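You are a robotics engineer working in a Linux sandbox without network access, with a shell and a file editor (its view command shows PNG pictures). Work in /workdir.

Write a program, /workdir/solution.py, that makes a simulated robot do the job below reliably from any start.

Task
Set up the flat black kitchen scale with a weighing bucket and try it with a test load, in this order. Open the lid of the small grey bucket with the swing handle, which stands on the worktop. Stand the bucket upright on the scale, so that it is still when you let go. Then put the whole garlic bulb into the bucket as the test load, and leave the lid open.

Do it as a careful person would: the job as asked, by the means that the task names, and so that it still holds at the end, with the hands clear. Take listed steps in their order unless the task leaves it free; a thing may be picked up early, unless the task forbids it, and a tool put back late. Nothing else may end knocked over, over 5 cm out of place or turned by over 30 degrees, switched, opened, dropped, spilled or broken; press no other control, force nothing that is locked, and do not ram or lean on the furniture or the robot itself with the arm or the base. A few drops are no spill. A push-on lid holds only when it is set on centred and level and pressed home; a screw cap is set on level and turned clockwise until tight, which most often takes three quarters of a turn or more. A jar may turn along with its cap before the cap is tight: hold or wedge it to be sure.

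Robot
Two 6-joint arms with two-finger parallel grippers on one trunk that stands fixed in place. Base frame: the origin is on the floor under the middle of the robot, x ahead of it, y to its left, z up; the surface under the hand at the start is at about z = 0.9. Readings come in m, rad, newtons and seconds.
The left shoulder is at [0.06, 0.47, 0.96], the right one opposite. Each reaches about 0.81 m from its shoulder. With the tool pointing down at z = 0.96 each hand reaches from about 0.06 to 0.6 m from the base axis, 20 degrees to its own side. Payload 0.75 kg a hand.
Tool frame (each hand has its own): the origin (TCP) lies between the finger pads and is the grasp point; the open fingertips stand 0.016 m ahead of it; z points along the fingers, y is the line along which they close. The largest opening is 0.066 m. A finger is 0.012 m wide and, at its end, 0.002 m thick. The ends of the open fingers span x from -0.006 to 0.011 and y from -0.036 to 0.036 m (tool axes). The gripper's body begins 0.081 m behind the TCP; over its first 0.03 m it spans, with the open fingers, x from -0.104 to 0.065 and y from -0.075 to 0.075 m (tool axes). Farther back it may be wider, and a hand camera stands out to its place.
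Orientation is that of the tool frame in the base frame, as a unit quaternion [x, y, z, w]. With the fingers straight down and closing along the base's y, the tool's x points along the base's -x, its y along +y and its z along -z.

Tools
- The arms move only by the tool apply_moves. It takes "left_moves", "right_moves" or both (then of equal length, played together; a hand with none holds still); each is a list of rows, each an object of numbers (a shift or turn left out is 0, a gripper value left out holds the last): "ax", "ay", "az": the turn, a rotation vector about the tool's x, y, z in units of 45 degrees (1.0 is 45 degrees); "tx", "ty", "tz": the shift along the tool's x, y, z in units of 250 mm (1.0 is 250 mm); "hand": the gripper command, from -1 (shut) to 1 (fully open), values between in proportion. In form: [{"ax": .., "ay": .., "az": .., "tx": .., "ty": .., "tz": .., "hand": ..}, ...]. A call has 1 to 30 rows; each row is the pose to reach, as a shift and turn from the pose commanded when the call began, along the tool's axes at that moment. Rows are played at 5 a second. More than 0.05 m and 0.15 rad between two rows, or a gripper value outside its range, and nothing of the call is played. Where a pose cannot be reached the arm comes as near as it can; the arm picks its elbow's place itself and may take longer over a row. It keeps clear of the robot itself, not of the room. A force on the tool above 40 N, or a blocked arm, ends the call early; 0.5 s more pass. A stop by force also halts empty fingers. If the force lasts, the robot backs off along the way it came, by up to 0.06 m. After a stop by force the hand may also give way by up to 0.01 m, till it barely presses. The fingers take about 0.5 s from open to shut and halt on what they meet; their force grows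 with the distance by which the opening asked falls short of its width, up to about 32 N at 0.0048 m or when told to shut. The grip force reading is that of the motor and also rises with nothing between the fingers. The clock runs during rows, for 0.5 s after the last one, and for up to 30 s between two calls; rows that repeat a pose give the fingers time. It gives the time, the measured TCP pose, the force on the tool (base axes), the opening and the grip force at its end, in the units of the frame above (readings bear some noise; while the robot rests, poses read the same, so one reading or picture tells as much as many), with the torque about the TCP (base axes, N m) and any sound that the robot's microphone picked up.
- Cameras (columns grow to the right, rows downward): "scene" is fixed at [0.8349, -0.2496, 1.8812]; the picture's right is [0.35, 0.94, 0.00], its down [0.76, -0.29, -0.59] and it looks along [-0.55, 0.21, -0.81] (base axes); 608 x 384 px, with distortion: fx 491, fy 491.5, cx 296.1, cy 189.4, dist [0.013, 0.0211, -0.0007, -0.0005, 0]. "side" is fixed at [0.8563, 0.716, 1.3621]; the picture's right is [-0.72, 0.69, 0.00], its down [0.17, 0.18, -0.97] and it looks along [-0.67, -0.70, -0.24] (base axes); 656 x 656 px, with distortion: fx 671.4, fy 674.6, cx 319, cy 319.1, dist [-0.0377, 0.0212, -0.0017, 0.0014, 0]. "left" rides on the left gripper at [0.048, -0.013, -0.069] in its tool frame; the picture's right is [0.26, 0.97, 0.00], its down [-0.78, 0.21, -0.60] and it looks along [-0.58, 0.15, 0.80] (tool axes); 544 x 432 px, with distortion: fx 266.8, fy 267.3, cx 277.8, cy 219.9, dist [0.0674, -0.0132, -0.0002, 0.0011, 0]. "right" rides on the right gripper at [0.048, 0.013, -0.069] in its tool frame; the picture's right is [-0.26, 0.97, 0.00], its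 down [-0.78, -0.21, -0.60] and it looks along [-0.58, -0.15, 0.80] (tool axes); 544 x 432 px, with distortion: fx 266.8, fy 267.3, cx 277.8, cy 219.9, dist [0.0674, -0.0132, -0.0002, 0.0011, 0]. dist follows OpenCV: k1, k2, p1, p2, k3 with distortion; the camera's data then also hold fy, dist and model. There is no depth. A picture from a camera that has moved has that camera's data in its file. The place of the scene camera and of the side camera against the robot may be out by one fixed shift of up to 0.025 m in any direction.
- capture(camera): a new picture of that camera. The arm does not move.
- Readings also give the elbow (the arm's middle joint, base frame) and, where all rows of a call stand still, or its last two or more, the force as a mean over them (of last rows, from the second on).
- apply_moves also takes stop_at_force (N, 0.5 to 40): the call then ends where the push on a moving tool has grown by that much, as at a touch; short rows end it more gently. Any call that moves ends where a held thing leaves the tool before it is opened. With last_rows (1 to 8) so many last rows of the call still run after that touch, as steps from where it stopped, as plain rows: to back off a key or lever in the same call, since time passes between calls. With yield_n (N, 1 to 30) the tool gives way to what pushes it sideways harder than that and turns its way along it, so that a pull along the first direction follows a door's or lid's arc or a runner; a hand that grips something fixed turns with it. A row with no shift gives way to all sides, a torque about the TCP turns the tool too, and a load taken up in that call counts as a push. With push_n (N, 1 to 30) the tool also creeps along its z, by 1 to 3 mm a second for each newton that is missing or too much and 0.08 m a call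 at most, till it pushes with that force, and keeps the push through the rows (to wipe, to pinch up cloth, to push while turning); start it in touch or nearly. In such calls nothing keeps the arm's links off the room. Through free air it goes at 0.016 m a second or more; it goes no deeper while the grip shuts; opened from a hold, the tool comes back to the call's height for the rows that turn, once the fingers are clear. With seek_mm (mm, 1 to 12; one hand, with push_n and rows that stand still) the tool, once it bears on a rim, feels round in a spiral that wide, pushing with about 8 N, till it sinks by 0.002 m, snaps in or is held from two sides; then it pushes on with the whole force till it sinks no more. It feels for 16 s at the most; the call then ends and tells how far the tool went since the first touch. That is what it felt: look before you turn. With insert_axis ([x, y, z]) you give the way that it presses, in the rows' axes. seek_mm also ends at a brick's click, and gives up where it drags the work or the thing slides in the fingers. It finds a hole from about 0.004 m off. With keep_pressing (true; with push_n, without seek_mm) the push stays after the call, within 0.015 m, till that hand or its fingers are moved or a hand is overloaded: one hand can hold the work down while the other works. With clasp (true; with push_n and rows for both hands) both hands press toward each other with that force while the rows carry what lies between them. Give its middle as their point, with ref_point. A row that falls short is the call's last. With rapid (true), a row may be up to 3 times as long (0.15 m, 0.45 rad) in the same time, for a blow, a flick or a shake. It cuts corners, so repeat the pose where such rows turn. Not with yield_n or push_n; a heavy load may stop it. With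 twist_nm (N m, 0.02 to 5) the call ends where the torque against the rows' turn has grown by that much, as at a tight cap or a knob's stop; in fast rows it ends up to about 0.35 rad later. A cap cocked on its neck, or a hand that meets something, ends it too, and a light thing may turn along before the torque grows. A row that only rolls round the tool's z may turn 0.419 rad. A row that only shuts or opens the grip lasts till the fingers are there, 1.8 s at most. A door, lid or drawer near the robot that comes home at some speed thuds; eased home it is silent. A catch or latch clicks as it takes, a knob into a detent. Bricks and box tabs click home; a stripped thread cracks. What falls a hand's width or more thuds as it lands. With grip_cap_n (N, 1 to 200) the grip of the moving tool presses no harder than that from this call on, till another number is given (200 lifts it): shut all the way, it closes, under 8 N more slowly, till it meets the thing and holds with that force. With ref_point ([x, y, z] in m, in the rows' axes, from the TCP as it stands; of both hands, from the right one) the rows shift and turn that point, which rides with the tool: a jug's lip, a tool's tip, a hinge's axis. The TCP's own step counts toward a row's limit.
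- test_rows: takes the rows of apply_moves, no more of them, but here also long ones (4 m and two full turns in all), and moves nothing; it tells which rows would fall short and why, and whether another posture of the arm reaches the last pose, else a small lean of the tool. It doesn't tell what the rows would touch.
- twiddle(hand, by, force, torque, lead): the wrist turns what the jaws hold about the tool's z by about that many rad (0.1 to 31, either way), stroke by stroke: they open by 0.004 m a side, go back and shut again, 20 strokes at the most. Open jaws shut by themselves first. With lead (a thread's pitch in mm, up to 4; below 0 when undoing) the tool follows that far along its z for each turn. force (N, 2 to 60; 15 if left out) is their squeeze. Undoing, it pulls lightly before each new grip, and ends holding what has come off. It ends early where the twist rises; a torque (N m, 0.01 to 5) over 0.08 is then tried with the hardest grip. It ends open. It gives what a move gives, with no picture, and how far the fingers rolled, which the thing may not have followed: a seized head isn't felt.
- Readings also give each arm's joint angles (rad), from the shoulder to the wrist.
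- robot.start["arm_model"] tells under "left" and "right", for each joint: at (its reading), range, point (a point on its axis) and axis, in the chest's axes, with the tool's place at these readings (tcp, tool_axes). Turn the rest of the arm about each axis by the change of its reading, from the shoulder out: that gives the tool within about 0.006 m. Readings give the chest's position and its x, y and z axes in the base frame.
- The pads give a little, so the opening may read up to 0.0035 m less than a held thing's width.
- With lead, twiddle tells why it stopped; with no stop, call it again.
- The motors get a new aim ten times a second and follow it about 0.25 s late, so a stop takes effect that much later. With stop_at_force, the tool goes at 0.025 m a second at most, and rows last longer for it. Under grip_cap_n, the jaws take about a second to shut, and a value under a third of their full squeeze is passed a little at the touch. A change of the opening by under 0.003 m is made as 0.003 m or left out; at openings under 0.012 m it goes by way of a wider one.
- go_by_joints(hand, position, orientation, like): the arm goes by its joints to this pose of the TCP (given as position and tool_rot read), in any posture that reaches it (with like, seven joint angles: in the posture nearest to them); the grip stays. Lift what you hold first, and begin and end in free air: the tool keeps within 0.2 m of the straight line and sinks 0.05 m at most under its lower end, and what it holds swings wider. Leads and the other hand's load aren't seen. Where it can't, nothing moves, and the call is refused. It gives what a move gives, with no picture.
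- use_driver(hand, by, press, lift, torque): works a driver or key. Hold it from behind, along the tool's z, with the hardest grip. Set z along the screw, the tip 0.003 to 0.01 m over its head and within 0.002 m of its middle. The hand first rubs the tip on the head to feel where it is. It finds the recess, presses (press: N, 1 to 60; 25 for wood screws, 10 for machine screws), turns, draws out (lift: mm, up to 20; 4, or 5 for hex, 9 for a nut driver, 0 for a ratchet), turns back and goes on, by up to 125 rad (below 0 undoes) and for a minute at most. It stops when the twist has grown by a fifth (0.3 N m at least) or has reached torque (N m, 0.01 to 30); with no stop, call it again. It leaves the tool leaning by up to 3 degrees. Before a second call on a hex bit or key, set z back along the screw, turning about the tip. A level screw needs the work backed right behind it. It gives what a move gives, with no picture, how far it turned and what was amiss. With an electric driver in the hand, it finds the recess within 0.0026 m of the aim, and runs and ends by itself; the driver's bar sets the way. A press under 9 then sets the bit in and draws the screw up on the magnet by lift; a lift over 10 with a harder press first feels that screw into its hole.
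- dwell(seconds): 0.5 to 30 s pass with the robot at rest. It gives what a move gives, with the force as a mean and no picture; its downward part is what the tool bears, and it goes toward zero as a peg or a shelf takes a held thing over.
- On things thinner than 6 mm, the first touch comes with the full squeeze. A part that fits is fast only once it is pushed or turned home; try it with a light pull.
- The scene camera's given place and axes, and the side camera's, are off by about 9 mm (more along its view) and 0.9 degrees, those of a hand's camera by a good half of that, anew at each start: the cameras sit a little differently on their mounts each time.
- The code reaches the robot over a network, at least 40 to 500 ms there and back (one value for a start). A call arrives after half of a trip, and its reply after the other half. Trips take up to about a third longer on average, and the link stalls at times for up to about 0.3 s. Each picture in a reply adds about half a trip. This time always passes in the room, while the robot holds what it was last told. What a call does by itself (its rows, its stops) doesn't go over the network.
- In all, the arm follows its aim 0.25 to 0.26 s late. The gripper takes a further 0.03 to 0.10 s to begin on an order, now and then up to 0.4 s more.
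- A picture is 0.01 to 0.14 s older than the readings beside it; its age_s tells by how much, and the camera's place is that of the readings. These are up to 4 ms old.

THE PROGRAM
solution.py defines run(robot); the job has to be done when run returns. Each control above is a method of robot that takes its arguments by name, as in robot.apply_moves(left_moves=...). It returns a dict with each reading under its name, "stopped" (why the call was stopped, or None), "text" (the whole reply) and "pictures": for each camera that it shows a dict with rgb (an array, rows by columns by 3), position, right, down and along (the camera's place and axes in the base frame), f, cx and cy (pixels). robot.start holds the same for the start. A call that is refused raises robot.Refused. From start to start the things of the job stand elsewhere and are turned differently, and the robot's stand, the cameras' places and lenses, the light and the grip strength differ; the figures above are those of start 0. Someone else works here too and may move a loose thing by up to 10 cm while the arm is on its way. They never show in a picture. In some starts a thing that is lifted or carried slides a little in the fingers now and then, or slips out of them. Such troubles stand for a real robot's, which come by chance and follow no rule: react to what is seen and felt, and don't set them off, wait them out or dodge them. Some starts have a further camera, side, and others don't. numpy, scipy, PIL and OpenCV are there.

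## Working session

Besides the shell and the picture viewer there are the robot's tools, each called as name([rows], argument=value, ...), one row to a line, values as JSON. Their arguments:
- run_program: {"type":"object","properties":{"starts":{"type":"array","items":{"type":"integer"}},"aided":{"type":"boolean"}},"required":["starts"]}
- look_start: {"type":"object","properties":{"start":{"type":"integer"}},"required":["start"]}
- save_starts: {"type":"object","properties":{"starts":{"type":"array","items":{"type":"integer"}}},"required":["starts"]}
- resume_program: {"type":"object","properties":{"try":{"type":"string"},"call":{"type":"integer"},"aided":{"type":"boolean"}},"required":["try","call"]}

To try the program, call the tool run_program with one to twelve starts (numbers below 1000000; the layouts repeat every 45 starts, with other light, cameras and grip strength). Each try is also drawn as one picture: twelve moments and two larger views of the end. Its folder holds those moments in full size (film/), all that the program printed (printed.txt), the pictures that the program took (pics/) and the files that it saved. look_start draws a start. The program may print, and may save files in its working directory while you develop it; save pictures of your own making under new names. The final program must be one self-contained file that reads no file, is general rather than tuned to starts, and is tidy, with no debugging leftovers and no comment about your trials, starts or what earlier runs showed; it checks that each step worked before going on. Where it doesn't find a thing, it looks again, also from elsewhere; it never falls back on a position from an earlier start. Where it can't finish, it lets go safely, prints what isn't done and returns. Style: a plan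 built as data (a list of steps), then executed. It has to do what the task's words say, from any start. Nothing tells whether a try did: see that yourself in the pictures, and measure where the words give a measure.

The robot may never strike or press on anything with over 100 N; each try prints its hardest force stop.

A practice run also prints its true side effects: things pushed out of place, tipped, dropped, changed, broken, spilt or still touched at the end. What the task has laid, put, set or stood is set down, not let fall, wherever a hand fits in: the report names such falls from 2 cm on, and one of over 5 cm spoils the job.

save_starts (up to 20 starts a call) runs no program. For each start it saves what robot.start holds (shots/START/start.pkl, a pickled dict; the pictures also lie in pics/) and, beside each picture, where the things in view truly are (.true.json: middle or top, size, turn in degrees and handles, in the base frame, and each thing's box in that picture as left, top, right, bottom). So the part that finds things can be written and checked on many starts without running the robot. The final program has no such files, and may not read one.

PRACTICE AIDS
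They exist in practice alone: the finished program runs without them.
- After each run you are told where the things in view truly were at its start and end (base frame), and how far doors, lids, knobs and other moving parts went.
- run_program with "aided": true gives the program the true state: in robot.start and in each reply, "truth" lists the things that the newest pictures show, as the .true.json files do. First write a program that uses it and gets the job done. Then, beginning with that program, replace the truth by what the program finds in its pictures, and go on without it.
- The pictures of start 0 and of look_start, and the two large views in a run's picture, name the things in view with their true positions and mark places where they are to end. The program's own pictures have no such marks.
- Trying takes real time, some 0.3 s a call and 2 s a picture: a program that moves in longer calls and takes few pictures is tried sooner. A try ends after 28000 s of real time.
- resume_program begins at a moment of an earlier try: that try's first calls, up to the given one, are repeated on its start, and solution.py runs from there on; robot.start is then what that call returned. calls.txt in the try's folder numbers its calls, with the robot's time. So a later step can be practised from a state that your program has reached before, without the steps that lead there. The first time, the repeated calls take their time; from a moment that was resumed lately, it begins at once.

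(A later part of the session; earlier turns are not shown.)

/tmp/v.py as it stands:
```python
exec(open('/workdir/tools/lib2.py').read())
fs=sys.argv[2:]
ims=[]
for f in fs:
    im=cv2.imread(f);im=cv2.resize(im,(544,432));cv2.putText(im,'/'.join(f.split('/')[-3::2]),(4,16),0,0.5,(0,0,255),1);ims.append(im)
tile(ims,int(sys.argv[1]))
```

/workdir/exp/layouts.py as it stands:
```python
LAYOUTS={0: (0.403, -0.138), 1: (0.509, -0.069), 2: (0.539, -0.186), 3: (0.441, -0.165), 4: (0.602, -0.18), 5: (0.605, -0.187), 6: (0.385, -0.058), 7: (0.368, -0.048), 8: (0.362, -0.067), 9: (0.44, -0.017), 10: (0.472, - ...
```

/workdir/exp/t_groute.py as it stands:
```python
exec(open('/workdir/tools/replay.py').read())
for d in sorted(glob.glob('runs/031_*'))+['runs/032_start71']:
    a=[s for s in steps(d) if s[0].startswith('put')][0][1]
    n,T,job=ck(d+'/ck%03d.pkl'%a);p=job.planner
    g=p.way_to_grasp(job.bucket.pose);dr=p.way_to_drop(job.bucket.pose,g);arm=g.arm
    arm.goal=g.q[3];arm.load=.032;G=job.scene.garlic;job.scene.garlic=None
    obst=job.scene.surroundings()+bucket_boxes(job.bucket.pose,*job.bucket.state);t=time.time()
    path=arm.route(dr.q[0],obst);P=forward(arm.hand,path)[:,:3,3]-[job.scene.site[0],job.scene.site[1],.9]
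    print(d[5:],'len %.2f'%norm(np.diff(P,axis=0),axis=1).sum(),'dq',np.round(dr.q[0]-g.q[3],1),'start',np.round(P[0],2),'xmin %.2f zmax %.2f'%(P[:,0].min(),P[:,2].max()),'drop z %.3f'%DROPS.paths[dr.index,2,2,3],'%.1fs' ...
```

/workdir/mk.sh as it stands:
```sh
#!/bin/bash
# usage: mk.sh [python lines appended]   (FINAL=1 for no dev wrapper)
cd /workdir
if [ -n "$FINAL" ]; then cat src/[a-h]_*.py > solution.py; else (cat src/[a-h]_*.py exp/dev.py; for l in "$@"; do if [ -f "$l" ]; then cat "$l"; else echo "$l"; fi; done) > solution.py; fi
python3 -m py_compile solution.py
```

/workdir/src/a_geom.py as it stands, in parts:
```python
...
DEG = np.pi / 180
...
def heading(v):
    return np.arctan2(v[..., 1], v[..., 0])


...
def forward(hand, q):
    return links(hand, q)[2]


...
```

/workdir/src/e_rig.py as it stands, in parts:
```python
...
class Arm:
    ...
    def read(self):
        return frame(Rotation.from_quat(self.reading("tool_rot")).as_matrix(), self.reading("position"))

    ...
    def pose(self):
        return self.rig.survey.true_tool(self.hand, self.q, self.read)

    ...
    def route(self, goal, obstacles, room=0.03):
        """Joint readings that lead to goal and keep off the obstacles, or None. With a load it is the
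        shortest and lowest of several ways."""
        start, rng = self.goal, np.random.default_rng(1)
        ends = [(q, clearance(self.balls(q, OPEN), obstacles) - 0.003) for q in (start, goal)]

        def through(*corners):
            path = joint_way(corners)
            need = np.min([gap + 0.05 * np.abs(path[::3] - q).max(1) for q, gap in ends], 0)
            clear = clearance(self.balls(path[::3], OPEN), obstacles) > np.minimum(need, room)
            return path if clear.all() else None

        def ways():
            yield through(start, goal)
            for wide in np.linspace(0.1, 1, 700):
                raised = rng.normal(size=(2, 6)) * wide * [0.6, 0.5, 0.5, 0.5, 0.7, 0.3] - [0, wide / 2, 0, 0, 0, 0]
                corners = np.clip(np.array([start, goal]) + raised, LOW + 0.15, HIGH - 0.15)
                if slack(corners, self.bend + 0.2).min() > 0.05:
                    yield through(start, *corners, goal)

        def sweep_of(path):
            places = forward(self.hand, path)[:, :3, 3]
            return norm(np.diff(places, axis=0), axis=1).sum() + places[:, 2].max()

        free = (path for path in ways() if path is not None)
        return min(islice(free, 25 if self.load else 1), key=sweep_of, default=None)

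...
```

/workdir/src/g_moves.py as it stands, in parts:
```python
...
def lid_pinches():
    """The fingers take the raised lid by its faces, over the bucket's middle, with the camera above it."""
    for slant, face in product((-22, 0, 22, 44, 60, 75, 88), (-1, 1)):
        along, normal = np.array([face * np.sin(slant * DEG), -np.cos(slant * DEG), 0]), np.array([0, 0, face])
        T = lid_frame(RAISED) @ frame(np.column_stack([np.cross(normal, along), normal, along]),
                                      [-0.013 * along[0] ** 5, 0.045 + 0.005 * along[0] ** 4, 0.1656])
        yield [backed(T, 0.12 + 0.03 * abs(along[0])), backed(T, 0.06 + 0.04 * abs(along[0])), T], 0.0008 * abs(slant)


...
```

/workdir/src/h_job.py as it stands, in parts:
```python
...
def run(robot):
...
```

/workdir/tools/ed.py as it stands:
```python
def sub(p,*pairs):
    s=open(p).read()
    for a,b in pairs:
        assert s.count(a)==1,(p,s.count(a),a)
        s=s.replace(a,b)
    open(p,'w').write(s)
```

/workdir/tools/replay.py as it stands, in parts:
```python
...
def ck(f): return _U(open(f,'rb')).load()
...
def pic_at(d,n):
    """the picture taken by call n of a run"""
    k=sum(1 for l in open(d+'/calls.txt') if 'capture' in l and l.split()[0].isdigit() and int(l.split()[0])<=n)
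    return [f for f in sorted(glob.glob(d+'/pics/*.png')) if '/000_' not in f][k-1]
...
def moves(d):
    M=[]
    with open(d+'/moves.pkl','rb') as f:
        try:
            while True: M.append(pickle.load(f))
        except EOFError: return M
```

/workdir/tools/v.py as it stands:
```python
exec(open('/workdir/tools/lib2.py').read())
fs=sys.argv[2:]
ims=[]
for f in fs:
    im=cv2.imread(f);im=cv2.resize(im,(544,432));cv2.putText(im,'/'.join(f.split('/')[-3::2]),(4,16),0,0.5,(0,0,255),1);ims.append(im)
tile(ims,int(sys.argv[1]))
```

```bash
cd /workdir && cat > /tmp/e.py <<'E'
exec(open('tools/ed.py').read())
sub('src/e_rig.py',
('''With a load it is the
        shortest and lowest of several ways."""''','''With a load it is the
        one of several that is shortest and lowest and stays best over the worktop."""'''),
('''        def sweep_of(path):
            places = forward(self.hand, path)[:, :3, 3]
            return norm(np.diff(places, axis=0), axis=1).sum() + places[:, 2].max()
''','''        def risk(path):
            places = forward(self.hand, path)[:, :3, 3]
            return norm(np.diff(places, axis=0), axis=1).sum() + places[:, 2].max() - 2 * places[:, 0].min()
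'''),('25 if self.load else 1), key=sweep_of','60 if self.load else 1), key=risk'))
sub('src/g_moves.py',('''    for slant, face in product((-22, 0, 22, 44, 60, 75, 88), (-1, 1)):''','''    for slant, face in product((-22, 0, 22, 44, 60, 68, 75), (-1, 1)):'''))
E
python3 /tmp/e.py; OMP_NUM_THREADS=1 python3 exp/t_groute.py | sed 's/dq.*start//'; ./tools/plan.sh 0 35 | sed -E 's/[ABC][lr][-+]\([-.0-9]+\) //g' | cut -c1-170
```

```text
031_start50 len 0.40  [-0.07  0.29  0.11] xmin -0.07 zmax 0.28 drop z 0.211 0.1s
031_start51 len 0.69  [0.02 0.24 0.12] xmin -0.05 zmax 0.43 drop z 0.185 0.5s
031_start57 len 0.34  [-0.18  0.17  0.11] xmin -0.18 zmax 0.29 drop z 0.185 0.1s
031_start58 len 0.60  [0.05 0.19 0.12] xmin -0.02 zmax 0.44 drop z 0.185 0.5s
031_start59 len 0.30  [-0.02  0.16  0.11] xmin -0.02 zmax 0.29 drop z 0.185 0.3s
031_start60 len 0.33  [-0.18  0.1   0.11] xmin -0.19 zmax 0.31 drop z 0.211 0.3s
031_start61 len 0.61  [-0.14  0.2   0.11] xmin -0.19 zmax 0.30 drop z 0.211 0.3s
031_start62 len 0.67  [-0.02  0.21  0.11] xmin -0.05 zmax 0.46 drop z 0.185 0.5s
031_start63 len 0.75  [-0.01  0.22  0.11] xmin -0.06 zmax 0.46 drop z 0.224 0.5s
031_start64 len 0.67  [-0.04  0.27  0.11] xmin -0.04 zmax 0.43 drop z 0.185 0.5s
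031_start65 len 0.33  [-0.2   0.12  0.12] xmin -0.21 zmax 0.30 drop z 0.211 0.2s
031_start66 len 0.45  [-0.16  0.25  0.11] xmin -0.16 zmax 0.32 drop z 0.224 0.1s
032_start71 len 0.35  [-0.12  0.17  0.1 ] xmin -0.18 zmax 0.27 drop z 0.224 0.3s
0 OK tab95 Er+(.13) ->-.08,-.18,149 Efl-(.01) ->-.08,-.18,90 Dr+(.25 e1.11) ->.00,.00,105 F(.26) G(.11 z.185) Pl.28 12s
1 OK tab90 Er-(-.17) ->-.11,-.25,165 ->-.11,-.25,165 Efl-(-.20) ->-.11,-.18,-105 Dl+(.20 e1.10) ->.00,-.00,-75 F(.23) G(-.10 z.224) Pl.01 11s
2 OK tab-108 Efr+(-.11) ->-.11,-.18,-120 Dl+(.24 e1.15) ->-.00,.00,-90 F(.26) G(-.03 z.224) Pl.22 8s
3 OK tab-119 Efr+(-.01) ->-.11,-.18,-105 Dl+(.25 e1.22) ->.00,-.00,-90 F(.24) G(.04 z.211) Pl.21 7s
4 OK tab84 Er-(.02) ->.05,-.25,165 Efr-(-.09) ->.05,-.25,89 Dr+(.20 e1.11) ->-.00,.00,105 F(.26) G(.13 z.185) Pl.28 12s
5 OK tab75 Er-(.07) ->.05,-.25,149 Efr-(-.05) ->.05,-.25,74 Dr-(.26 e1.12) ->.00,-.00,105 F(.26) G(.04 z.211) Pl.10 9s
6 OK tab-89 Dl+(.27 e1.14) ->.00,-.00,-89 F(.27) G(.11 z.185) Pl.35 5s
7 OK tab-86 Dl+(.27 e1.18) ->.00,.00,-75 F(.24) G(.15 z.172) Pl.35 6s
8 OK tab-129 Dl+(.23 e1.20) ->.00,-.00,-90 F(.27) G(.10 z.185) Pl.35 5s
9 OK tab66 Efl-(.07) ->-.11,-.22,14 Dl+(.27 e1.21) ->.00,.00,30 F(.27) G(.09 z.185) Pl.35 9s
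10 OK tab-168 Efl-(.05) ->-.11,-.22,-119 Dl+(.24 e1.18) ->.00,-.00,-90 F(.24) G(.10 z.185) Pl.35 11s
11 OK tab66 Efl-(.09) ->-.05,-.18,44 Dl-(.27 e1.24) ->.00,-.00,75 F(.25) G(.16 z.172) Pl.35 11s
12 OK tab168 Efr+(-.04) ->-.11,-.22,-135 Dl-(.26 e1.15) ->.00,.00,-119 F(.25) G(.10 z.185) Pl.35 10s
13 OK tab-153 Efl+(.05) ->-.11,-.25,-120 Dl+(.24 e1.19) ->.00,.00,-90 F(.24) G(.09 z.185) Pl.32 11s
14 OK tab108 Er+(.20) ->-.08,-.18,105 Efl-(.04) ->-.08,-.18,44 Dl-(.25 e1.19) ->.00,.00,75 F(.25) G(.13 z.185) Pl.35 14s
15 OK tab104 Er-(.10) ->-.11,-.25,180 Efl-(-.08) ->-.11,-.22,-105 Dl+(.27 e1.14) ->.00,-.00,-90 F(.26) G(.05 z.211) Pl.17 11s
16 OK tab-39 Er-(.16) ->-.11,-.18,-90 Dl+(.20 e1.07) ->.00,-.00,-90 F(.26) G(.04 z.211) Pl.24 8s
17 OK tab-74 Efr-(.08) ->-.11,-.25,-105 Dl+(.26 e1.13) ->.00,-.00,-90 F(.24) G(.10 z.185) Pl.35 10s
18 FAIL tab107 Er+(.17) ->-.11,-.18,165 Efl-(-1.29) ->-.11,-.18,-119 Efr+(-1.18) ->-.11,-.18,-105 Efr+(-1.17) ->-.11,-.18,-105 Efr+(-1.17) ->-.11,-.18,-105 17s
19 OK tab-70 Efr+(.01) ->-.01,-.18,-105 Dl+(.26 e1.17) ->.00,.00,-89 F(.26) G(.10 z.185) Pl.35 10s
20 OK tab-174 Efr+(-.06) ->-.08,-.18,-120 Dl+(.23 e1.15) ->.00,-.00,-90 F(.26) G(.05 z.211) Pl.30 9s
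21 FAIL tab-83 Efr+(-1.18) ->-.05,-.22,-45 ->-.05,-.22,-45 Efr+(-1.13) ->-.05,-.22,-45 Efr+(-1.13) ->-.05,-.22,-45 15s
22 OK tab7 El-(.04) ->-.08,-.18,-75 Efr+(-.05) ->-.11,-.18,-119 Dl+(.23 e1.15) ->-.00,-.00,-90 F(.26) G(-.04 z.224) Pl.22 14s
23 OK tab-71 Efr-(.04) ->-.11,-.18,-105 Dl+(.26 e1.22) ->.00,-.00,-90 F(.24) G(.03 z.211) Pl.21 7s
24 OK tab-141 Dl-(.10 e1.03) ->-.00,-.00,-134 F(.20) G(.09 z.185) Pl.35 4s
25 OK tab-105 El+(.33) ->-.05,-.25,-90 Dl+(.26 e1.14) ->.00,-.00,-90 F(.26) G(.10 z.185) Pl.35 10s
26 FAIL tab149 Efr-(-1.30) ->-.11,-.18,-105 ->-.11,-.18,-105 Efr+(-.91) ->-.11,-.18,-105 Efr+(-.91) ->-.11,-.18,-105 13s
27 OK tab-165 Efl-(.05) ->-.11,-.22,-120 Dl+(.23 e1.18) ->.00,-.00,-90 F(.24) G(.10 z.185) Pl.35 11s
28 OK tab173 Efl+(.06) ->-.11,-.18,-150 Dl-(.25 e1.20) ->.00,.00,-135 F(.25) G(.14 z.185) Pl.35 11s
29 OK tab-85 Efr-(-.24) ->.05,-.25,-29 Dr-(.23 e1.19) ->.00,.00,14 F(.26) G(-.07 z.224) Pl.02 5s
30 OK tab148 Efr+(.11) ->.02,-.18,135 Dr+(.26 e1.17) ->.00,.00,134 F(.26) G(.04 z.211) Pr.25 5s
31 FAIL tab-97 Efr+(-.97) ->-.11,-.18,-105 ->-.11,-.18,-105 Efl+(-.91) ->-.11,-.18,-105 Efl+(-.92) ->-.11,-.18,-105 13s
32 OK tab127 Efl-(-.14) ->-.11,-.22,30 Dl-(.17 e1.14) ->.00,-.00,74 F(.25) G(.13 z.185) Pl.35 11s
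33 OK tab160 Efl-(.06) ->-.11,-.22,-134 Dl-(.26 e1.15) ->.00,.00,-119 F(.25) G(.10 z.185) Pl.35 10s
34 OK tab-95 Efr-(-.16) ->.05,-.25,-30 Dr-(.23 e1.19) ->.00,.00,14 F(.25) G(-.06 z.224) Pl.05 6s
```

```bash
cd /workdir && cat > exp/scen.py <<'E'
SCEN={24:[('noside',)],22:[('noside',),('pre','swing','bucket',.09,15)],25:[('pre','pry','bucket',.07,-20),('bslip',3)]}
E
./mk.sh exp/layouts.py exp/scen.py exp/inject.py
```

```text
(no output)
```

run_program(starts=[69,67,50,70], aided=true)

```text
start 69: the program ran to its end; ended at 365 s after 168 calls; force stops 0; side effects: none; picture: runs/033_start69/film.png
truly, at the start (base frame, m): food waste caddy lid middle [0.417, -0.096, 1.065], turned to -0.0 degrees (shut 0.0, open 108.0); food waste caddy middle [0.418, -0.095, 0.979], turned -51.0 degrees; kitchen scale pan top [0.562, 0.205, 0.918], turned -90.0 degrees; garlic bulb middle [0.545, 0.34, 0.926], turned -75.0 degrees; dish brush middle [0.428, -0.45, 0.92], turned -90.0 degrees; green bean middle [0.586, -0.357, 0.908], turned 88.0 degrees; green bean middle [0.611, -0.373, 0.924], turned -152.0 degrees; tea towel middle [0.426, -0.75, 0.903], its own corners [[0.312, -0.917, 0.901], [0.317, -0.915, 0.903], [0.316, -0.908, 0.904], [0.316, -0.904, 0.906]], 27% lying open; green bean middle [0.623, -0.401, 0.92], turned 18.0 degrees; green bean middle [0.597, -0.363, 0.908], turned -92.0 degrees; green bean middle [0.623, -0.393, 0.921], turned 16.0 degrees; green bean middle [0.606, -0.332, 0.929], turned 22.0 degrees; green bean middle [0.622, -0.425, 0.908], turned 175.0 degrees; green bean middle [0.63, -0.382, 0.93], turned -139.0 degrees; green bean middle [0.631, -0.383, 0.922], turned 12.0 degrees; green bean middle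 [0.61, -0.354, 0.908], turned 97.0 degrees
truly, at the end (base frame, m): food waste caddy lid middle [0.586, 0.298, 1.144], turned to 108.0 degrees (shut 0.0, open 108.0); food waste caddy middle [0.562, 0.204, 0.997], turned -14.0 degrees; kitchen scale pan top [0.562, 0.205, 0.918], turned -90.0 degrees; garlic bulb middle [0.561, 0.218, 0.95], turned -111.0 degrees; dish brush middle [0.428, -0.45, 0.92], turned -90.0 degrees; green bean middle [0.586, -0.357, 0.908], turned 88.0 degrees; tea towel middle [0.426, -0.75, 0.903], its own corners [[0.312, -0.917, 0.901], [0.317, -0.915, 0.903], [0.316, -0.908, 0.904], [0.316, -0.904, 0.906]], 27% lying open; green bean middle [0.611, -0.373, 0.924], turned -152.0 degrees; green bean middle [0.623, -0.401, 0.92], turned 18.0 degrees; green bean middle [0.597, -0.363, 0.908], turned -92.0 degrees; green bean middle [0.623, -0.393, 0.921], turned 16.0 degrees; green bean middle [0.606, -0.332, 0.929], turned 22.0 degrees; carrot end middle [0.539, 0.222, 0.928], turned -114.0 degrees; green bean middle [0.622, -0.425, 0.908], turned 175.0 degrees; green bean middle [0.63, -0.382, 0.93], turned -139.0 degrees; green bean middle [0.631, -0.383, 0.922], turned 12.0 degrees
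truly, parts that move: food waste caddy lid turns from 0 (shut) to 108 (open) degrees: -0 at the start, -0 to 108 on the way, 108 at the end; food waste caddy handle turns from -94 (shut) to 94 (open) degrees: -94 at the start, -94 to 94 on the way, 94 at the end; kitchen scale tare button slides from 0 (shut) to 2 (open) mm: -0 at the start, -0 to -0 on the way, -0 at the end; top kitchen unit drawer slides from 0 (shut) to 643 (open) mm: 0 at the start, 0 to 0 on the way, 0 at the end; kettle switch turns from 0 (shut) to 14 (open) degrees: 0 at the start, 0 to 0 on the way, 0 at the end; kettle lid turns from 0 (shut) to 82 (open) degrees: -0 at the start, -0 to -0 on the way, -0 at the end; second kitchen unit drawer slides from 0 (shut) to 643 (open) mm: 0 at the start, 0 to 0 on the way, 0 at the end
layout 24 [('noside',)]
   INJECT ('noside',)
END calls 168 pics 54 clock 365 cpu 66

start 67: the program ran to its end; ended at 649 s after 309 calls; force stops 0; side effects: none; picture: runs/033_start67/film.png
truly, at the start (base frame, m): food waste caddy lid middle [0.536, -0.169, 1.065], turned to -0.0 degrees (shut 0.0, open 108.0); food waste caddy middle [0.535, -0.169, 0.979], turned 97.0 degrees; kitchen scale pan top [0.512, 0.055, 0.918], turned -90.0 degrees; garlic bulb middle [0.417, 0.277, 0.926], turned 160.0 degrees; dish brush middle [0.378, -0.6, 0.92], turned -90.0 degrees; green bean middle [0.556, -0.482, 0.929], turned 22.0 degrees; green bean middle [0.536, -0.507, 0.908], turned 88.0 degrees; green bean middle [0.547, -0.513, 0.908], turned -92.0 degrees; green bean middle [0.561, -0.523, 0.924], turned -152.0 degrees; green bean middle [0.579, -0.499, 0.933], turned 24.0 degrees; food waste caddy handle middle [0.461, -0.177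, 1.025], turned to -94.0 degrees (shut -94.0, open 94.0); baby corn middle [0.57, -0.378, 0.925], turned 19.0 degrees; baby corn middle [0.541, -0.361, 0.911], turned -85.0 degrees; green bean middle [0.565, -0.507, 0.915], turned 126.0 degrees; green bean middle [0.56, -0.504, 0.908], turned 97.0 degrees; baby corn middle [0.578, -0.394, 0.922], turned 12.0 degrees
truly, at the end (base frame, m): food waste caddy lid middle [0.536, 0.146, 1.144], turned to 108.0 degrees (shut 0.0, open 108.0); food waste caddy middle [0.511, 0.052, 0.997], turned -15.0 degrees; kitchen scale pan top [0.512, 0.055, 0.918], turned -90.0 degrees; garlic bulb middle [0.521, 0.049, 0.948], turned 119.0 degrees; dish brush middle [0.378, -0.6, 0.92], turned -90.0 degrees; green bean middle [0.556, -0.482, 0.929], turned 22.0 degrees; green bean middle [0.536, -0.507, 0.908], turned 88.0 degrees; green bean middle [0.547, -0.513, 0.908], turned -92.0 degrees; green bean middle [0.561, -0.523, 0.924], turned -152.0 degrees; green bean middle [0.579, -0.499, 0.933], turned 24.0 degrees; baby corn middle [0.57, -0.378, 0.925], turned 19.0 degrees; baby corn middle [0.541, -0.361, 0.911], turned -85.0 degrees; green bean middle [0.565, -0.507, 0.915], turned 126.0 degrees; green bean middle [0.56, -0.504, 0.908], turned 97.0 degrees; baby corn middle [0.578, -0.394, 0.922], turned 12.0 degrees; baby corn middle [0.554, -0.358, 0.917], turned -84.0 degrees
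truly, parts that move: food waste caddy lid turns from 0 (shut) to 108 (open) degrees: -0 at the start, -0 to 108 on the way, 108 at the end; food waste caddy handle turns from -94 (shut) to 94 (open) degrees: -94 at the start, -94 to 94 on the way, 94 at the end; kitchen scale tare button slides from 0 (shut) to 2 (open) mm: -0 at the start, -0 to -0 on the way, -0 at the end; top kitchen unit drawer slides from 0 (shut) to 643 (open) mm: 0 at the start, 0 to 0 on the way, 0 at the end; kettle switch turns from 0 (shut) to 14 (open) degrees: 0 at the start, 0 to 0 on the way, 0 at the end; kettle lid turns from 0 (shut) to 82 (open) degrees: -0 at the start, -0 to -0 on the way, -0 at the end
layout 22 [('noside',), ('pre', 'swing', 'bucket', 0.09, 15)]
   INJECT ('noside',)
END calls 309 pics 91 clock 649 cpu 124

start 50: the program ran to its end; ended at 386 s after 187 calls; force stops 0; side effects: none; picture: runs/033_start50/film.png
truly, at the start (base frame, m): food waste caddy lid middle [0.605, -0.186, 1.065], turned to -0.0 degrees (shut 0.0, open 108.0); food waste caddy middle [0.605, -0.187, 0.979], turned 166.0 degrees; kitchen scale pan top [0.562, 0.005, 0.918], turned -90.0 degrees; garlic bulb middle [0.492, 0.289, 0.926], turned -119.0 degrees; dish brush middle [0.428, -0.65, 0.92], turned -90.0 degrees; food waste caddy handle middle [0.586, -0.259, 1.025], turned to -94.0 degrees (shut -94.0, open 94.0); green bean middle [0.606, -0.532, 0.929], turned 22.0 degrees; baby corn middle [0.591, -0.411, 0.911], turned -85.0 degrees; green bean middle [0.586, -0.557, 0.908], turned 88.0 degrees; baby corn middle [0.62, -0.428, 0.925], turned 19.0 degrees; baby corn middle [0.604, -0.408, 0.917], turned -84.0 degrees; green bean middle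 [0.597, -0.563, 0.908], turned -92.0 degrees; baby corn middle [0.628, -0.444, 0.922], turned 12.0 degrees; green bean middle [0.611, -0.573, 0.924], turned -152.0 degrees; green bean middle [0.629, -0.549, 0.933], turned 24.0 degrees; baby corn middle [0.617, -0.394, 0.91], turned -62.0 degrees
truly, at the end (base frame, m): food waste caddy lid middle [0.588, -0.089, 1.144], turned to 108.0 degrees (shut 0.0, open 108.0); food waste caddy middle [0.563, 0.006, 0.997], turned -165.0 degrees; kitchen scale pan top [0.562, 0.005, 0.918], turned -90.0 degrees; garlic bulb middle [0.549, 0.026, 0.942], turned 115.0 degrees; dish brush middle [0.428, -0.65, 0.92], turned -90.0 degrees; green bean middle [0.606, -0.532, 0.929], turned 22.0 degrees; baby corn middle [0.591, -0.411, 0.911], turned -85.0 degrees; green bean middle [0.586, -0.557, 0.908], turned 88.0 degrees; baby corn middle [0.62, -0.428, 0.925], turned 19.0 degrees; baby corn middle [0.604, -0.408, 0.917], turned -84.0 degrees; green bean middle [0.597, -0.563, 0.908], turned -92.0 degrees; baby corn middle [0.628, -0.444, 0.922], turned 12.0 degrees; green bean middle [0.611, -0.573, 0.924], turned -152.0 degrees; green bean middle [0.629, -0.549, 0.933], turned 24.0 degrees; baby corn middle [0.617, -0.394, 0.91], turned -62.0 degrees; green bean middle [0.61, -0.554, 0.908], turned 97.0 degrees
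truly, parts that move: food waste caddy lid turns from 0 (shut) to 108 (open) degrees: -0 at the start, -0 to 108 on the way, 108 at the end; food waste caddy handle turns from -94 (shut) to 94 (open) degrees: -94 at the start, -94 to 94 on the way, 94 at the end; kitchen scale tare button slides from 0 (shut) to 2 (open) mm: -0 at the start, -0 to -0 on the way, -0 at the end; top kitchen unit drawer slides from 0 (shut) to 643 (open) mm: 0 at the start, 0 to 0 on the way, 0 at the end; kettle switch turns from 0 (shut) to 14 (open) degrees: 0 at the start, 0 to 0 on the way, 0 at the end; kettle lid turns from 0 (shut) to 82 (open) degrees: -0 at the start, -0 to -0 on the way, -0 at the end
layout 5 []
END calls 187 pics 59 clock 386 cpu 73

start 70: the program ran to its end; ended at 577 s after 249 calls; force stops 0; side effects: none; picture: runs/033_start70/film.png
truly, at the start (base frame, m): food waste caddy lid middle [0.52, 0.013, 1.065], turned to -0.0 degrees (shut 0.0, open 108.0); food waste caddy middle [0.52, 0.014, 0.979], turned -15.0 degrees; kitchen scale pan top [0.512, 0.205, 0.918], turned -90.0 degrees; garlic bulb middle [0.376, 0.346, 0.926], turned -40.0 degrees; dish brush middle [0.378, -0.45, 0.92], turned -90.0 degrees; green bean middle [0.536, -0.357, 0.908], turned 88.0 degrees; green bean middle [0.561, -0.373, 0.924], turned -152.0 degrees; green bean middle [0.573, -0.401, 0.92], turned 18.0 degrees; green bean middle [0.573, -0.393, 0.921], turned 16.0 degrees; green bean middle [0.547, -0.363, 0.908], turned -92.0 degrees; green bean middle [0.556, -0.332, 0.929], turned 22.0 degrees; green bean middle [0.58, -0.382, 0.93], turned -139.0 degrees; green bean middle [0.572, -0.425, 0.908], turned 175.0 degrees; green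 bean middle [0.581, -0.383, 0.922], turned 12.0 degrees; green bean middle [0.579, -0.349, 0.933], turned 24.0 degrees; green bean middle [0.565, -0.357, 0.915], turned 126.0 degrees
truly, at the end (base frame, m): food waste caddy lid middle [0.584, 0.273, 1.144], turned to 108.0 degrees (shut 0.0, open 108.0); food waste caddy middle [0.515, 0.204, 0.997], turned -45.0 degrees; kitchen scale pan top [0.512, 0.205, 0.918], turned -90.0 degrees; garlic bulb middle [0.535, 0.209, 0.94], turned -159.0 degrees; dish brush middle [0.378, -0.45, 0.92], turned -90.0 degrees; green bean middle [0.536, -0.357, 0.908], turned 88.0 degrees; green bean middle [0.561, -0.373, 0.924], turned -152.0 degrees; green bean middle [0.573, -0.401, 0.92], turned 18.0 degrees; green bean middle [0.573, -0.393, 0.921], turned 16.0 degrees; green bean middle [0.547, -0.363, 0.908], turned -92.0 degrees; green bean middle [0.556, -0.332, 0.929], turned 22.0 degrees; green bean middle [0.58, -0.382, 0.93], turned -139.0 degrees; green bean middle [0.572, -0.425, 0.908], turned 175.0 degrees; green bean middle [0.581, -0.383, 0.922], turned 12.0 degrees; food waste caddy handle middle [0.462, 0.15, 1.043], turned to 94.0 degrees (shut -94.0, open 94.0); green bean middle [0.579, -0.349, 0.933], turned 24.0 degrees
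truly, parts that move: food waste caddy lid turns from 0 (shut) to 108 (open) degrees: -0 at the start, -0 to 108 on the way, 108 at the end; food waste caddy handle turns from -94 (shut) to 94 (open) degrees: -94 at the start, -94 to 94 on the way, 94 at the end; kitchen scale tare button slides from 0 (shut) to 2 (open) mm: -0 at the start, -0 to -0 on the way, -0 at the end; top kitchen unit drawer slides from 0 (shut) to 643 (open) mm: 0 at the start, 0 to 0 on the way, 0 at the end; kettle switch turns from 0 (shut) to 14 (open) degrees: 0 at the start, 0 to 0 on the way, 0 at the end; kettle lid turns from 0 (shut) to 82 (open) degrees: -0 at the start, -0 to -0 on the way, -0 at the end; second kitchen unit drawer slides from 0 (shut) to 643 (open) mm: 0 at the start, 0 to 0 on the way, 0 at the end
layout 25 [('pre', 'pry', 'bucket', 0.07, -20), ('bslip', 3)]
END calls 249 pics 91 clock 576 cpu 137
```

```bash
cd /workdir && cat > tools/lg2.sh <<'E'
#!/bin/bash
/workdir/tools/lg.sh "$@" | sed -E 's/\{#[0-9]+ garlic watch True[^}]*\}/g+/g; s/\{#[0-9]+ garlic watch False[^}]*\}/g-/g; s/ \{shifted [^}]*\}//g' | cut -c1-2200
E
chmod +x tools/lg2.sh; tools/lg2.sh runs/033_*; for d in runs/033_*; do echo $d $(grep " hold " $d/log.txt | sed -E 's/.*dz (\S+) .* w (\S+).*/\1\/\2/'); done
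```

```text
== 033_start50; FIND#2 F29; DRAG1#38 r-#8(.08) F18; SWING#57 r+#16(.32) F16; PRY#70 r+#8(.33) F17; LIFT#89 r+#12(.32) F22 ERR 9mm 0°; DRAG2#101 r-#8(-.21) F17; CARRY#119 r+#13(.21) F26; GARLIC#156 F28; CHECK#178 {#181 peek 0.78} F24
== 033_start67; FIND#2 [#9 s right NO .30/137 0.0] F26; DRAG1#38 l-#41(-.01) F25; SWING {INJECT ('pre', 'swing', 'bucket', 0.09, 15)}#59 r+#84(.27) [#63 b right OK .10/273 108.6N] F15 {the bucket has been moved}; FIND#63 F18; SWING#66 r+#75(.28) F22; PRY#79 r+#9(.30) F24; LIFT#96 r+#9(.32) F25; DRAG2#108 r+#20(-.04) F15; CARRY#123 l+#12(.20) <#141 .35/262 .62/82 dz-67 z-18/0 w2.9> F26 ERR 26mm -2° LID 108 true 88.3 {the lid has slipped from the fingers}; FIND#143 F14 LID 108 true 88.3; CARRY#148 l+#10(.24) [#153 b left NO .47/286 0.0] F23 LID 108 true 2.5 {the fingers missed the lid}; FIND#168 F16; LIFT#173 r+#11(.33) F19; CARRY#185 l+#10(.25) <#203 .70/289 dz-25 z17/15 w11.6> <#208 .69/296 dz-7 z5/5 w12.5> F26 ERR 10mm 2° TILT 2 {the lid has slid in the fingers}; FIND#215 F13; CARRY#219 l+#10(.25) <#238 .68/338 dz-8 z31/32 w12.2> <#246 .63/241 dz-17 z28/31 w14.2> F25; GARLIC#257 {#270 STOP row 10 (left hand): the held thing left the tool; the commanded pose is now the measured one} F15 {the left arm ended its move early: stopped in row 10 (left hand): the held thing left the tool; the commanded }; FIND#272 F7; FINDG#276 F10; GARLIC#279 F24; CHECK#302 {#304 peek 0.65} F26
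== 033_start69; FIND#2 F25; SWING#37 l+#72(.28) F19; PRY#48 r+#8(.33) F14; LIFT#65 r+#8(.32) F18; DRAG2#77 r-#57(.00) F14; CARRY#96 l-#10(.04) F33; GARLIC#137 F25; CHECK#159 {#162 peek 1.03} F20
== 033_start70; FIND#2 [#15 b right NO .44/237 0.0] [#17 b right NO .47/229 0.0] F17 ERR 22mm -6° {the bucket is not where it was}; FIND#17 [#26 b right NO .46/224 0.0] [#41 s left NO .37/105 0.0] [#42 s left NO .36/105 0.0] [#44 s left NO .41/91 0.0] [#46 s left OK .37/80 28.5N] F22 ERR 10mm 1°; DRAG1#52 l+#56(.34) F19 ERR 9mm 1°; SWING#65 l+#78(.32) F24 ERR 9mm 1°; PRY {INJECT ('pre', 'pry', 'bucket', 0.07, -20)}#78 r+#9(.33) [#82 b right OK .17/311 99.5N] F14 ERR 10mm 2° {the bucket has been moved}; FIND#82 F19 ERR 10mm 2°; PRY#86 r+#9(.34) F15 ERR 10mm 2°; LIFT#102 r+#11(.35) F23 ERR 10mm 2°; CARRY#114 l+#8(.27) [#123 s right OK .23/82 54.1N] F18 ERR 9mm 1° {the scale is not where it was}; FIND#125 F18 ERR 9mm 2°; CARRY#131 l+#8(.26) [#140 s right NO .43/86 0.0] [#142 s side NO .45/113 0.0] F18 ERR 9mm 1° {the scale is not where it was}; FIND#144 F18 ERR 10mm 2°; CARRY#150 l+#8(.26) {INJECT ('bslip', 3)} <#174 .24/250 .24/237 .37/191 dz0 z61/0 w0.0> F27 ERR 6mm 39° {the lid has slipped from the fingers}; FIND#176 F14 ERR 9mm 1°; CARRY#182 l-#12(.27) F24 ERR 11mm 1°; GARLIC#218 F25 ERR 11mm 1°; CHECK#242 {#244 peek 0.73} F19 ERR 12mm 1°
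runs/033_start50 -2/11.5 0/11.5 -1/11.5 -0/11.5 0/11.5 0/11.5 -0/11.5 0/11.5
runs/033_start67 -67/2.9 -25/11.6 -4/11.9 -7/12.5 -5/12.8 -8/12.2 -1/12.2 -4/12.8 -0/12.8 -17/14.2 -0/14.2
runs/033_start69 -6/11.9 -5/12.3 -3/12.6 -1/12.9 0/12.9 -0/12.9 -0/12.9 -0/12.9 -0/12.9
runs/033_start70 -5/11.7 -0/11.7 0/0.0 -1/11.7 -2/11.7 -0/11.7 -0/11.9 -1/11.9 0/11.9
```

```bash
cd /workdir && sed -n 1,42p runs/033_start70/log.txt | cut -c1-130; grep "watch scale" runs/033_start70/log.txt | tail -9; python3 - <<'E'
exec(open('/workdir/tools/replay.py').read())
d='runs/033_start70'
for f in sorted(glob.glob(d+'/ck*.pkl')):
    n,T,job=ck(f)
    if job.scale.pose is not None: print(n,np.round(job.scale.pose[:3,3],3),round(heading(job.scale.pose[:3,0])/DEG),end=' | ')
import subprocess
subprocess.run(['python3','tools/v.py','3']+[pic_at(d,n) for n in (12,15,17,41,44,46)])
E
```

```text
find the things
   #2 clock 0
   #8 watch bucket left OK 0.77/270/6 0.77/270/6 moved 24.5
   #12 watch scale left OK 0.50/93/10 0.50/93/10 moved 54.7
   #15 watch bucket right NO 0.44/237/1 0.48/243/2 moved 0.0
   #17 watch bucket right NO 0.47/229/3 0.54/229/2 moved 0.0
   #17 est 0.500 0.003 0.901 tab -111 lid 0 handle 94 | TRUE 0.520 0.014 0.900 tab -105 tilt 0 lid -0.0 handle -94.0 cpu 22 pics 1
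  the bucket is not where it was
find the things
   #17 clock 43
   #23 watch bucket left OK 0.79/297/0 0.79/297/0 moved 3.8
   #26 watch bucket right NO 0.46/224/9 0.48/222/1 moved 0.0
   #28 watch bucket right OK 0.49/234/9 0.58/252/1 moved 9.6
   #30 watch bucket right OK 0.52/204/7 0.56/202/1 moved 8.7
   #32 watch bucket right OK 0.53/240/6 0.56/237/0 moved 1.1
   #34 watch bucket right OK 0.50/228/6 0.53/230/0 moved 1.2
   #34 watch bucket right OK 0.58/254/1 0.58/251/0 moved 1.1
   #34 watch bucket right OK 0.56/205/9 0.56/203/4 moved 1.3
   #34 watch bucket right OK 0.56/237/1 0.57/237/0 moved 0.8
   #34 watch bucket right OK 0.51/229/3 0.53/230/0 moved 1.0
   #37 watch bucket left OK 0.72/272/39 0.74/272/8 moved 11.2
   #39 watch bucket left OK 0.80/280/13 0.80/280/1 moved 5.5
   #39 watch bucket left OK 0.72/272/26 0.74/272/6 moved 1.6
   #39 watch bucket left OK 0.80/281/13 0.80/280/1 moved 1.6
   #41 watch scale left NO 0.37/105/10 0.38/127/12 moved 0.0
   #42 watch scale left NO 0.36/105/10 0.36/127/11 moved 0.0
   #44 watch scale left NO 0.41/91/13 0.44/107/1 moved 0.0
   #46 watch scale left OK 0.37/80/13 0.50/105/4 moved 28.5 NEW
   #47 watch bucket scene OK 0.67/122/1 0.68/121/0 moved 1.7
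   #47 watch scale scene FEW 0.52/21/2 0.65/21/0 moved 0.0
   #48 watch bucket side OK 0.75/170/2 0.75/171/1 moved 0.6
   #48 watch scale side OK 0.50/111/1 0.52/111/0 moved 0.8
   #52 garlic watch True [0.362 0.356 0.92 ]
   #52 est 0.514 0.022 0.899 tab -104 lid 0 handle 94 | TRUE 0.520 0.014 0.900 tab -105 tilt 0 lid -0.0 handle -94.0 cpu 25 pics 3
turn the lid's tab toward a hand
   #52 clock 133
   way left+ merit 0.34 spare 0.35 #56
   #54 watch bucket left OK 0.78/252/8 0.79/251/8 moved 2.5
   #65 watch bucket left OK 0.78/335/1 0.78/335/1 moved 1.8
   #65 est 0.451 -0.032 0.900 tab -104 lid 0 handle 94 | TRUE 0.456 -0.040 0.900 tab -105 tilt 0 lid -0.0 handle -94.0 cpu 6 pics 
swing the handle under the tab
   #65 clock 161
   #123 watch scale right OK 0.23/82/0 0.52/74/7 moved 54.1 NEW
   #140 watch scale right NO 0.43/86/1 0.43/86/1 moved 0.0
   #141 watch scale scene FEW 0.00/0/0 0.00/0/0 moved 0.0
   #142 watch scale side NO 0.45/113/2 0.47/122/4 moved 0.0
   #142 watch scale right OK 0.82/89/4 0.82/89/4 moved 2.1
   #161 watch scale right OK 0.83/110/4 0.84/110/4 moved 1.1
   #195 watch scale right OK 0.83/87/1 0.84/86/2 moved 0.8
   #209 watch scale right OK 0.81/78/1 0.84/77/0 moved 1.3
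   #248 watch scale left OK 0.95/57/3 0.98/57/0 moved 3.8
17 [0.466 0.198 0.9  ] 84 | 52 [0.464 0.217 0.9  ] 92 | 65 [0.464 0.217 0.9  ] 92 | 78 [0.464 0.217 0.9  ] 92 | 82 [0.464 0.217 0.9  ] 92 | 86 [0.464 0.217 0.9  ] 92 | 102 [0.464 0.217 0.9  ] 92 | 114 [0.464 0.217 0.9  ] 92 | 125 [0.502 0.254 0.9  ] 91 | 131 [0.502 0.254 0.9  ] 91 | 144 [0.505 0.213 0.898] 1 | 150 [0.505 0.213 0.898] 1 | 176 [0.505 0.214 0.899] 1 | 182 [0.505 0.214 0.899] 1 | 218 [0.506 0.215 0.9  ] 1 | 242 [0.506 0.215 0.9  ] 1 | 
```

View /workdir/view/a.png

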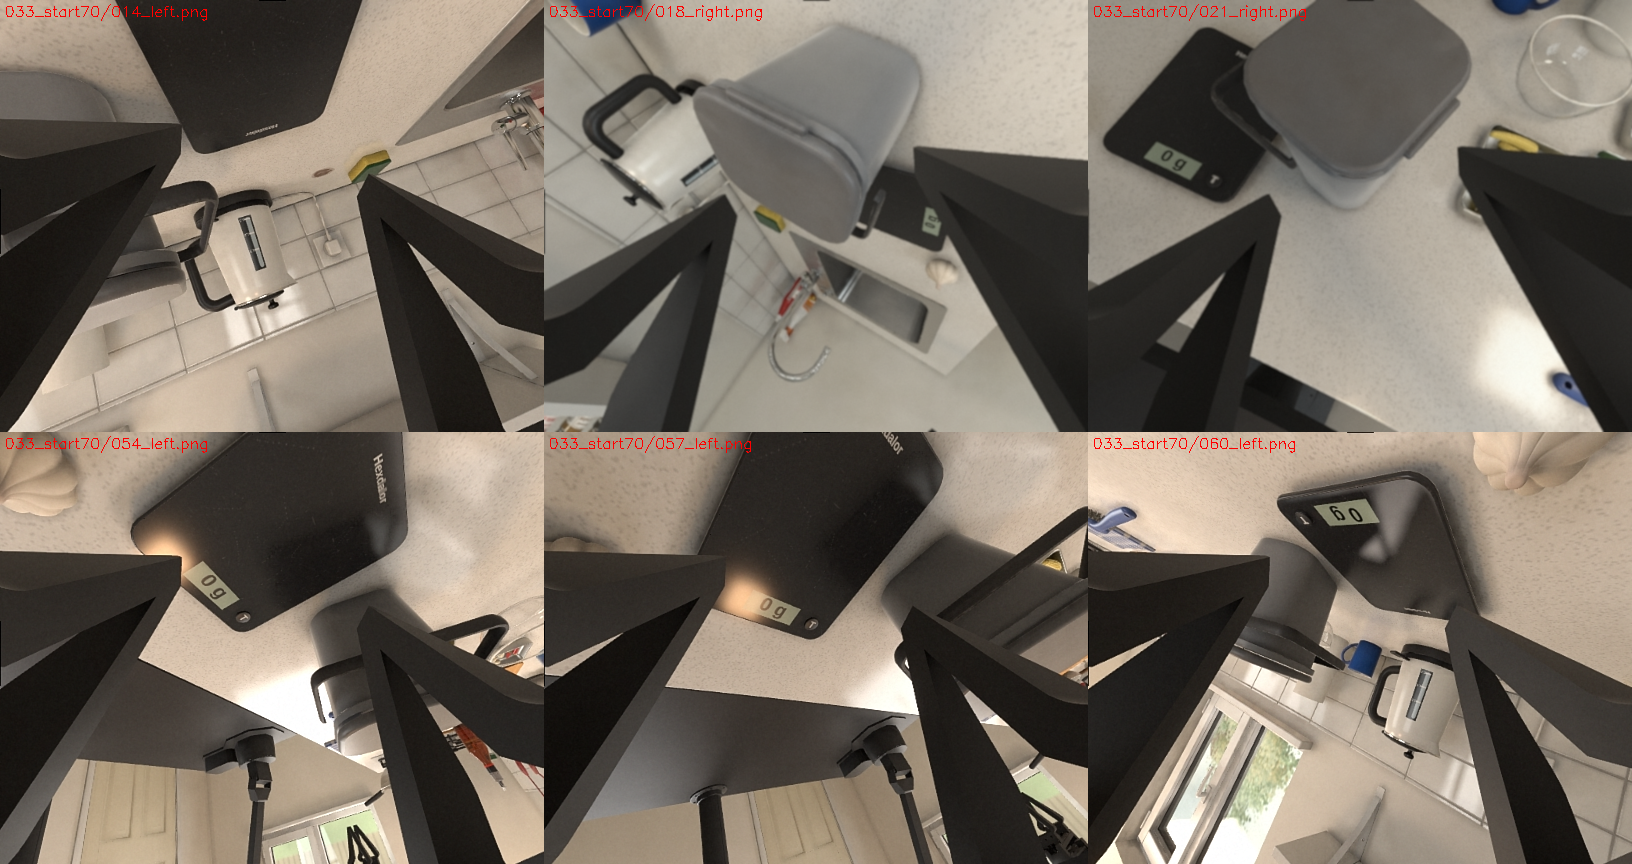

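```bash
cd /workdir && python3 - <<'E'
exec(open('/workdir/tools/replay.py').read())
d='runs/033_start67'
for m in moves(d):
    if 262<m[0]<272 or 284<m[0]<298: print(m[0],m[1],np.round(forward(m[1],m[2])[:3,3],3),round(m[4],4),round(m[5],1))
for dd in sorted(glob.glob('runs/03[123]_*')):
    print([round(1000*m[4],1) for m in moves(dd) if 8<m[5]<20 and m[4]>.035][::2],end=' ')
E
grep -A8 "^put the" runs/033_start67/log.txt | cut -c1-120 | head -16
```

```text
263 left [0.399 0.275 0.968] 0.0658 0.0
264 left [0.398 0.275 0.968] 0.0658 0.0
265 left [0.398 0.274 0.969] 0.0658 0.0
266 left [0.398 0.274 0.971] 0.0658 0.1
267 left [0.418 0.271 0.929] 0.0658 0.1
268 left [0.419 0.271 0.929] 0.0563 12.3
269 left [0.416 0.273 1.005] 0.0563 12.0
270 left [0.358 0.183 1.12 ] 0.0145 0.1
271 left [0.358 0.183 1.12 ] 0.0661 0.0
285 left [0.335 0.165 0.971] 0.0661 0.1
287 left [0.335 0.165 0.971] 0.0661 0.0
288 left [0.336 0.167 0.972] 0.0661 0.0
289 left [0.334 0.166 0.97 ] 0.0661 0.1
290 left [0.335 0.166 0.97 ] 0.0661 0.3
291 left [0.351 0.159 0.927] 0.0661 0.0
292 left [0.352 0.159 0.927] 0.0545 12.3
293 left [0.351 0.161 1.003] 0.0545 12.3
294 left [0.477 0.052 1.184] 0.0542 11.7
296 left [0.501 0.046 1.149] 0.0534 12.3
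297 left [0.503 0.045 1.146] 0.0534 11.9
[54.0, 54.0, 54.0] [53.6, 53.6, 53.6, 53.6] [53.0, 53.0, 53.0] [53.6, 53.6, 53.6, 53.6] [56.9, 56.2, 55.8, 55.8] [53.5, 53.5, 53.5, 53.5] [53.4, 53.1, 53.1, 53.1] [54.2, 54.2, 54.2, 54.2] [54.2, 54.2, 54.2, 54.2, 54.2] [53.6, 53.6, 53.6, 53.6] [55.2, 55.2, 55.2, 55.2] [54.9, 54.9, 54.9, 54.9] [54.5, 53.9, 53.6, 53.6] [54.6, 54.4, 54.4, 54.4, 54.4] [] [56.1, 56.1, 54.6, 54.6, 54.3] [53.8, 53.8] [53.7, 53.2, 53.2, 53.2, 53.0] [53.8, 53.8, 53.8, 53.8, 53.8] [54.3, 54.3, 54.3, 54.3, 54.3] [53.7, 53.7, 53.7] [56.3, 54.5, 54.2, 53.4, 53.4] [55.6, 55.6, 55.6, 55.6, 55.6] [53.7, 53.0, 53.0, 53.0, 53.0] put the garlic into the bucket
   #257 clock 566
   #260 garlic watch True [0.417 0.28  0.92 ]
   #262 garlic watch True [0.417 0.28  0.92 ]
   #270 STOP row 10 (left hand): the held thing left the tool; the commanded pose is now the measured one
   #270 heard thud
   #270 est 0.514 0.055 0.915 tab -104 lid 108 handle -94 | TRUE 0.511 0.052 0.918 tab -105 tilt 0 lid 108.0 handle 94.0
  the left arm ended its move early: stopped in row 10 (left hand): the held thing left the tool; the commanded pose is 
find the things
--
put the garlic into the bucket
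   #279 clock 605
   #281 garlic watch True [0.354 0.166 0.92 ]
   #286 garlic watch True [0.354 0.166 0.92 ]
   #295 watch bucket scene OK 0.82/121/1 0.82/121/0 moved 0.4
   #301 heard thud
```

```bash
cd /workdir && ls && wc -l src/* && cat mk.sh
```

```text
__pycache__
exp
mk.sh
pics
runs
shots
solution.py
src
src_027
src_old
start0
tools
view
  144 src/a_geom.py
  303 src/b_vision.py
   68 src/c_things.py
  103 src/d_survey.py
  285 src/e_rig.py
  330 src/f_scene.py
  152 src/g_moves.py
  452 src/h_job.py
 1837 total
#!/bin/bash
# usage: mk.sh [python lines appended]   (FINAL=1 for no dev wrapper)
cd /workdir
if [ -n "$FINAL" ]; then cat src/[a-h]_*.py > solution.py; else (cat src/[a-h]_*.py exp/dev.py; for l in "$@"; do if [ -f "$l" ]; then cat "$l"; else echo "$l"; fi; done) > solution.py; fi
python3 -m py_compile solution.py
```

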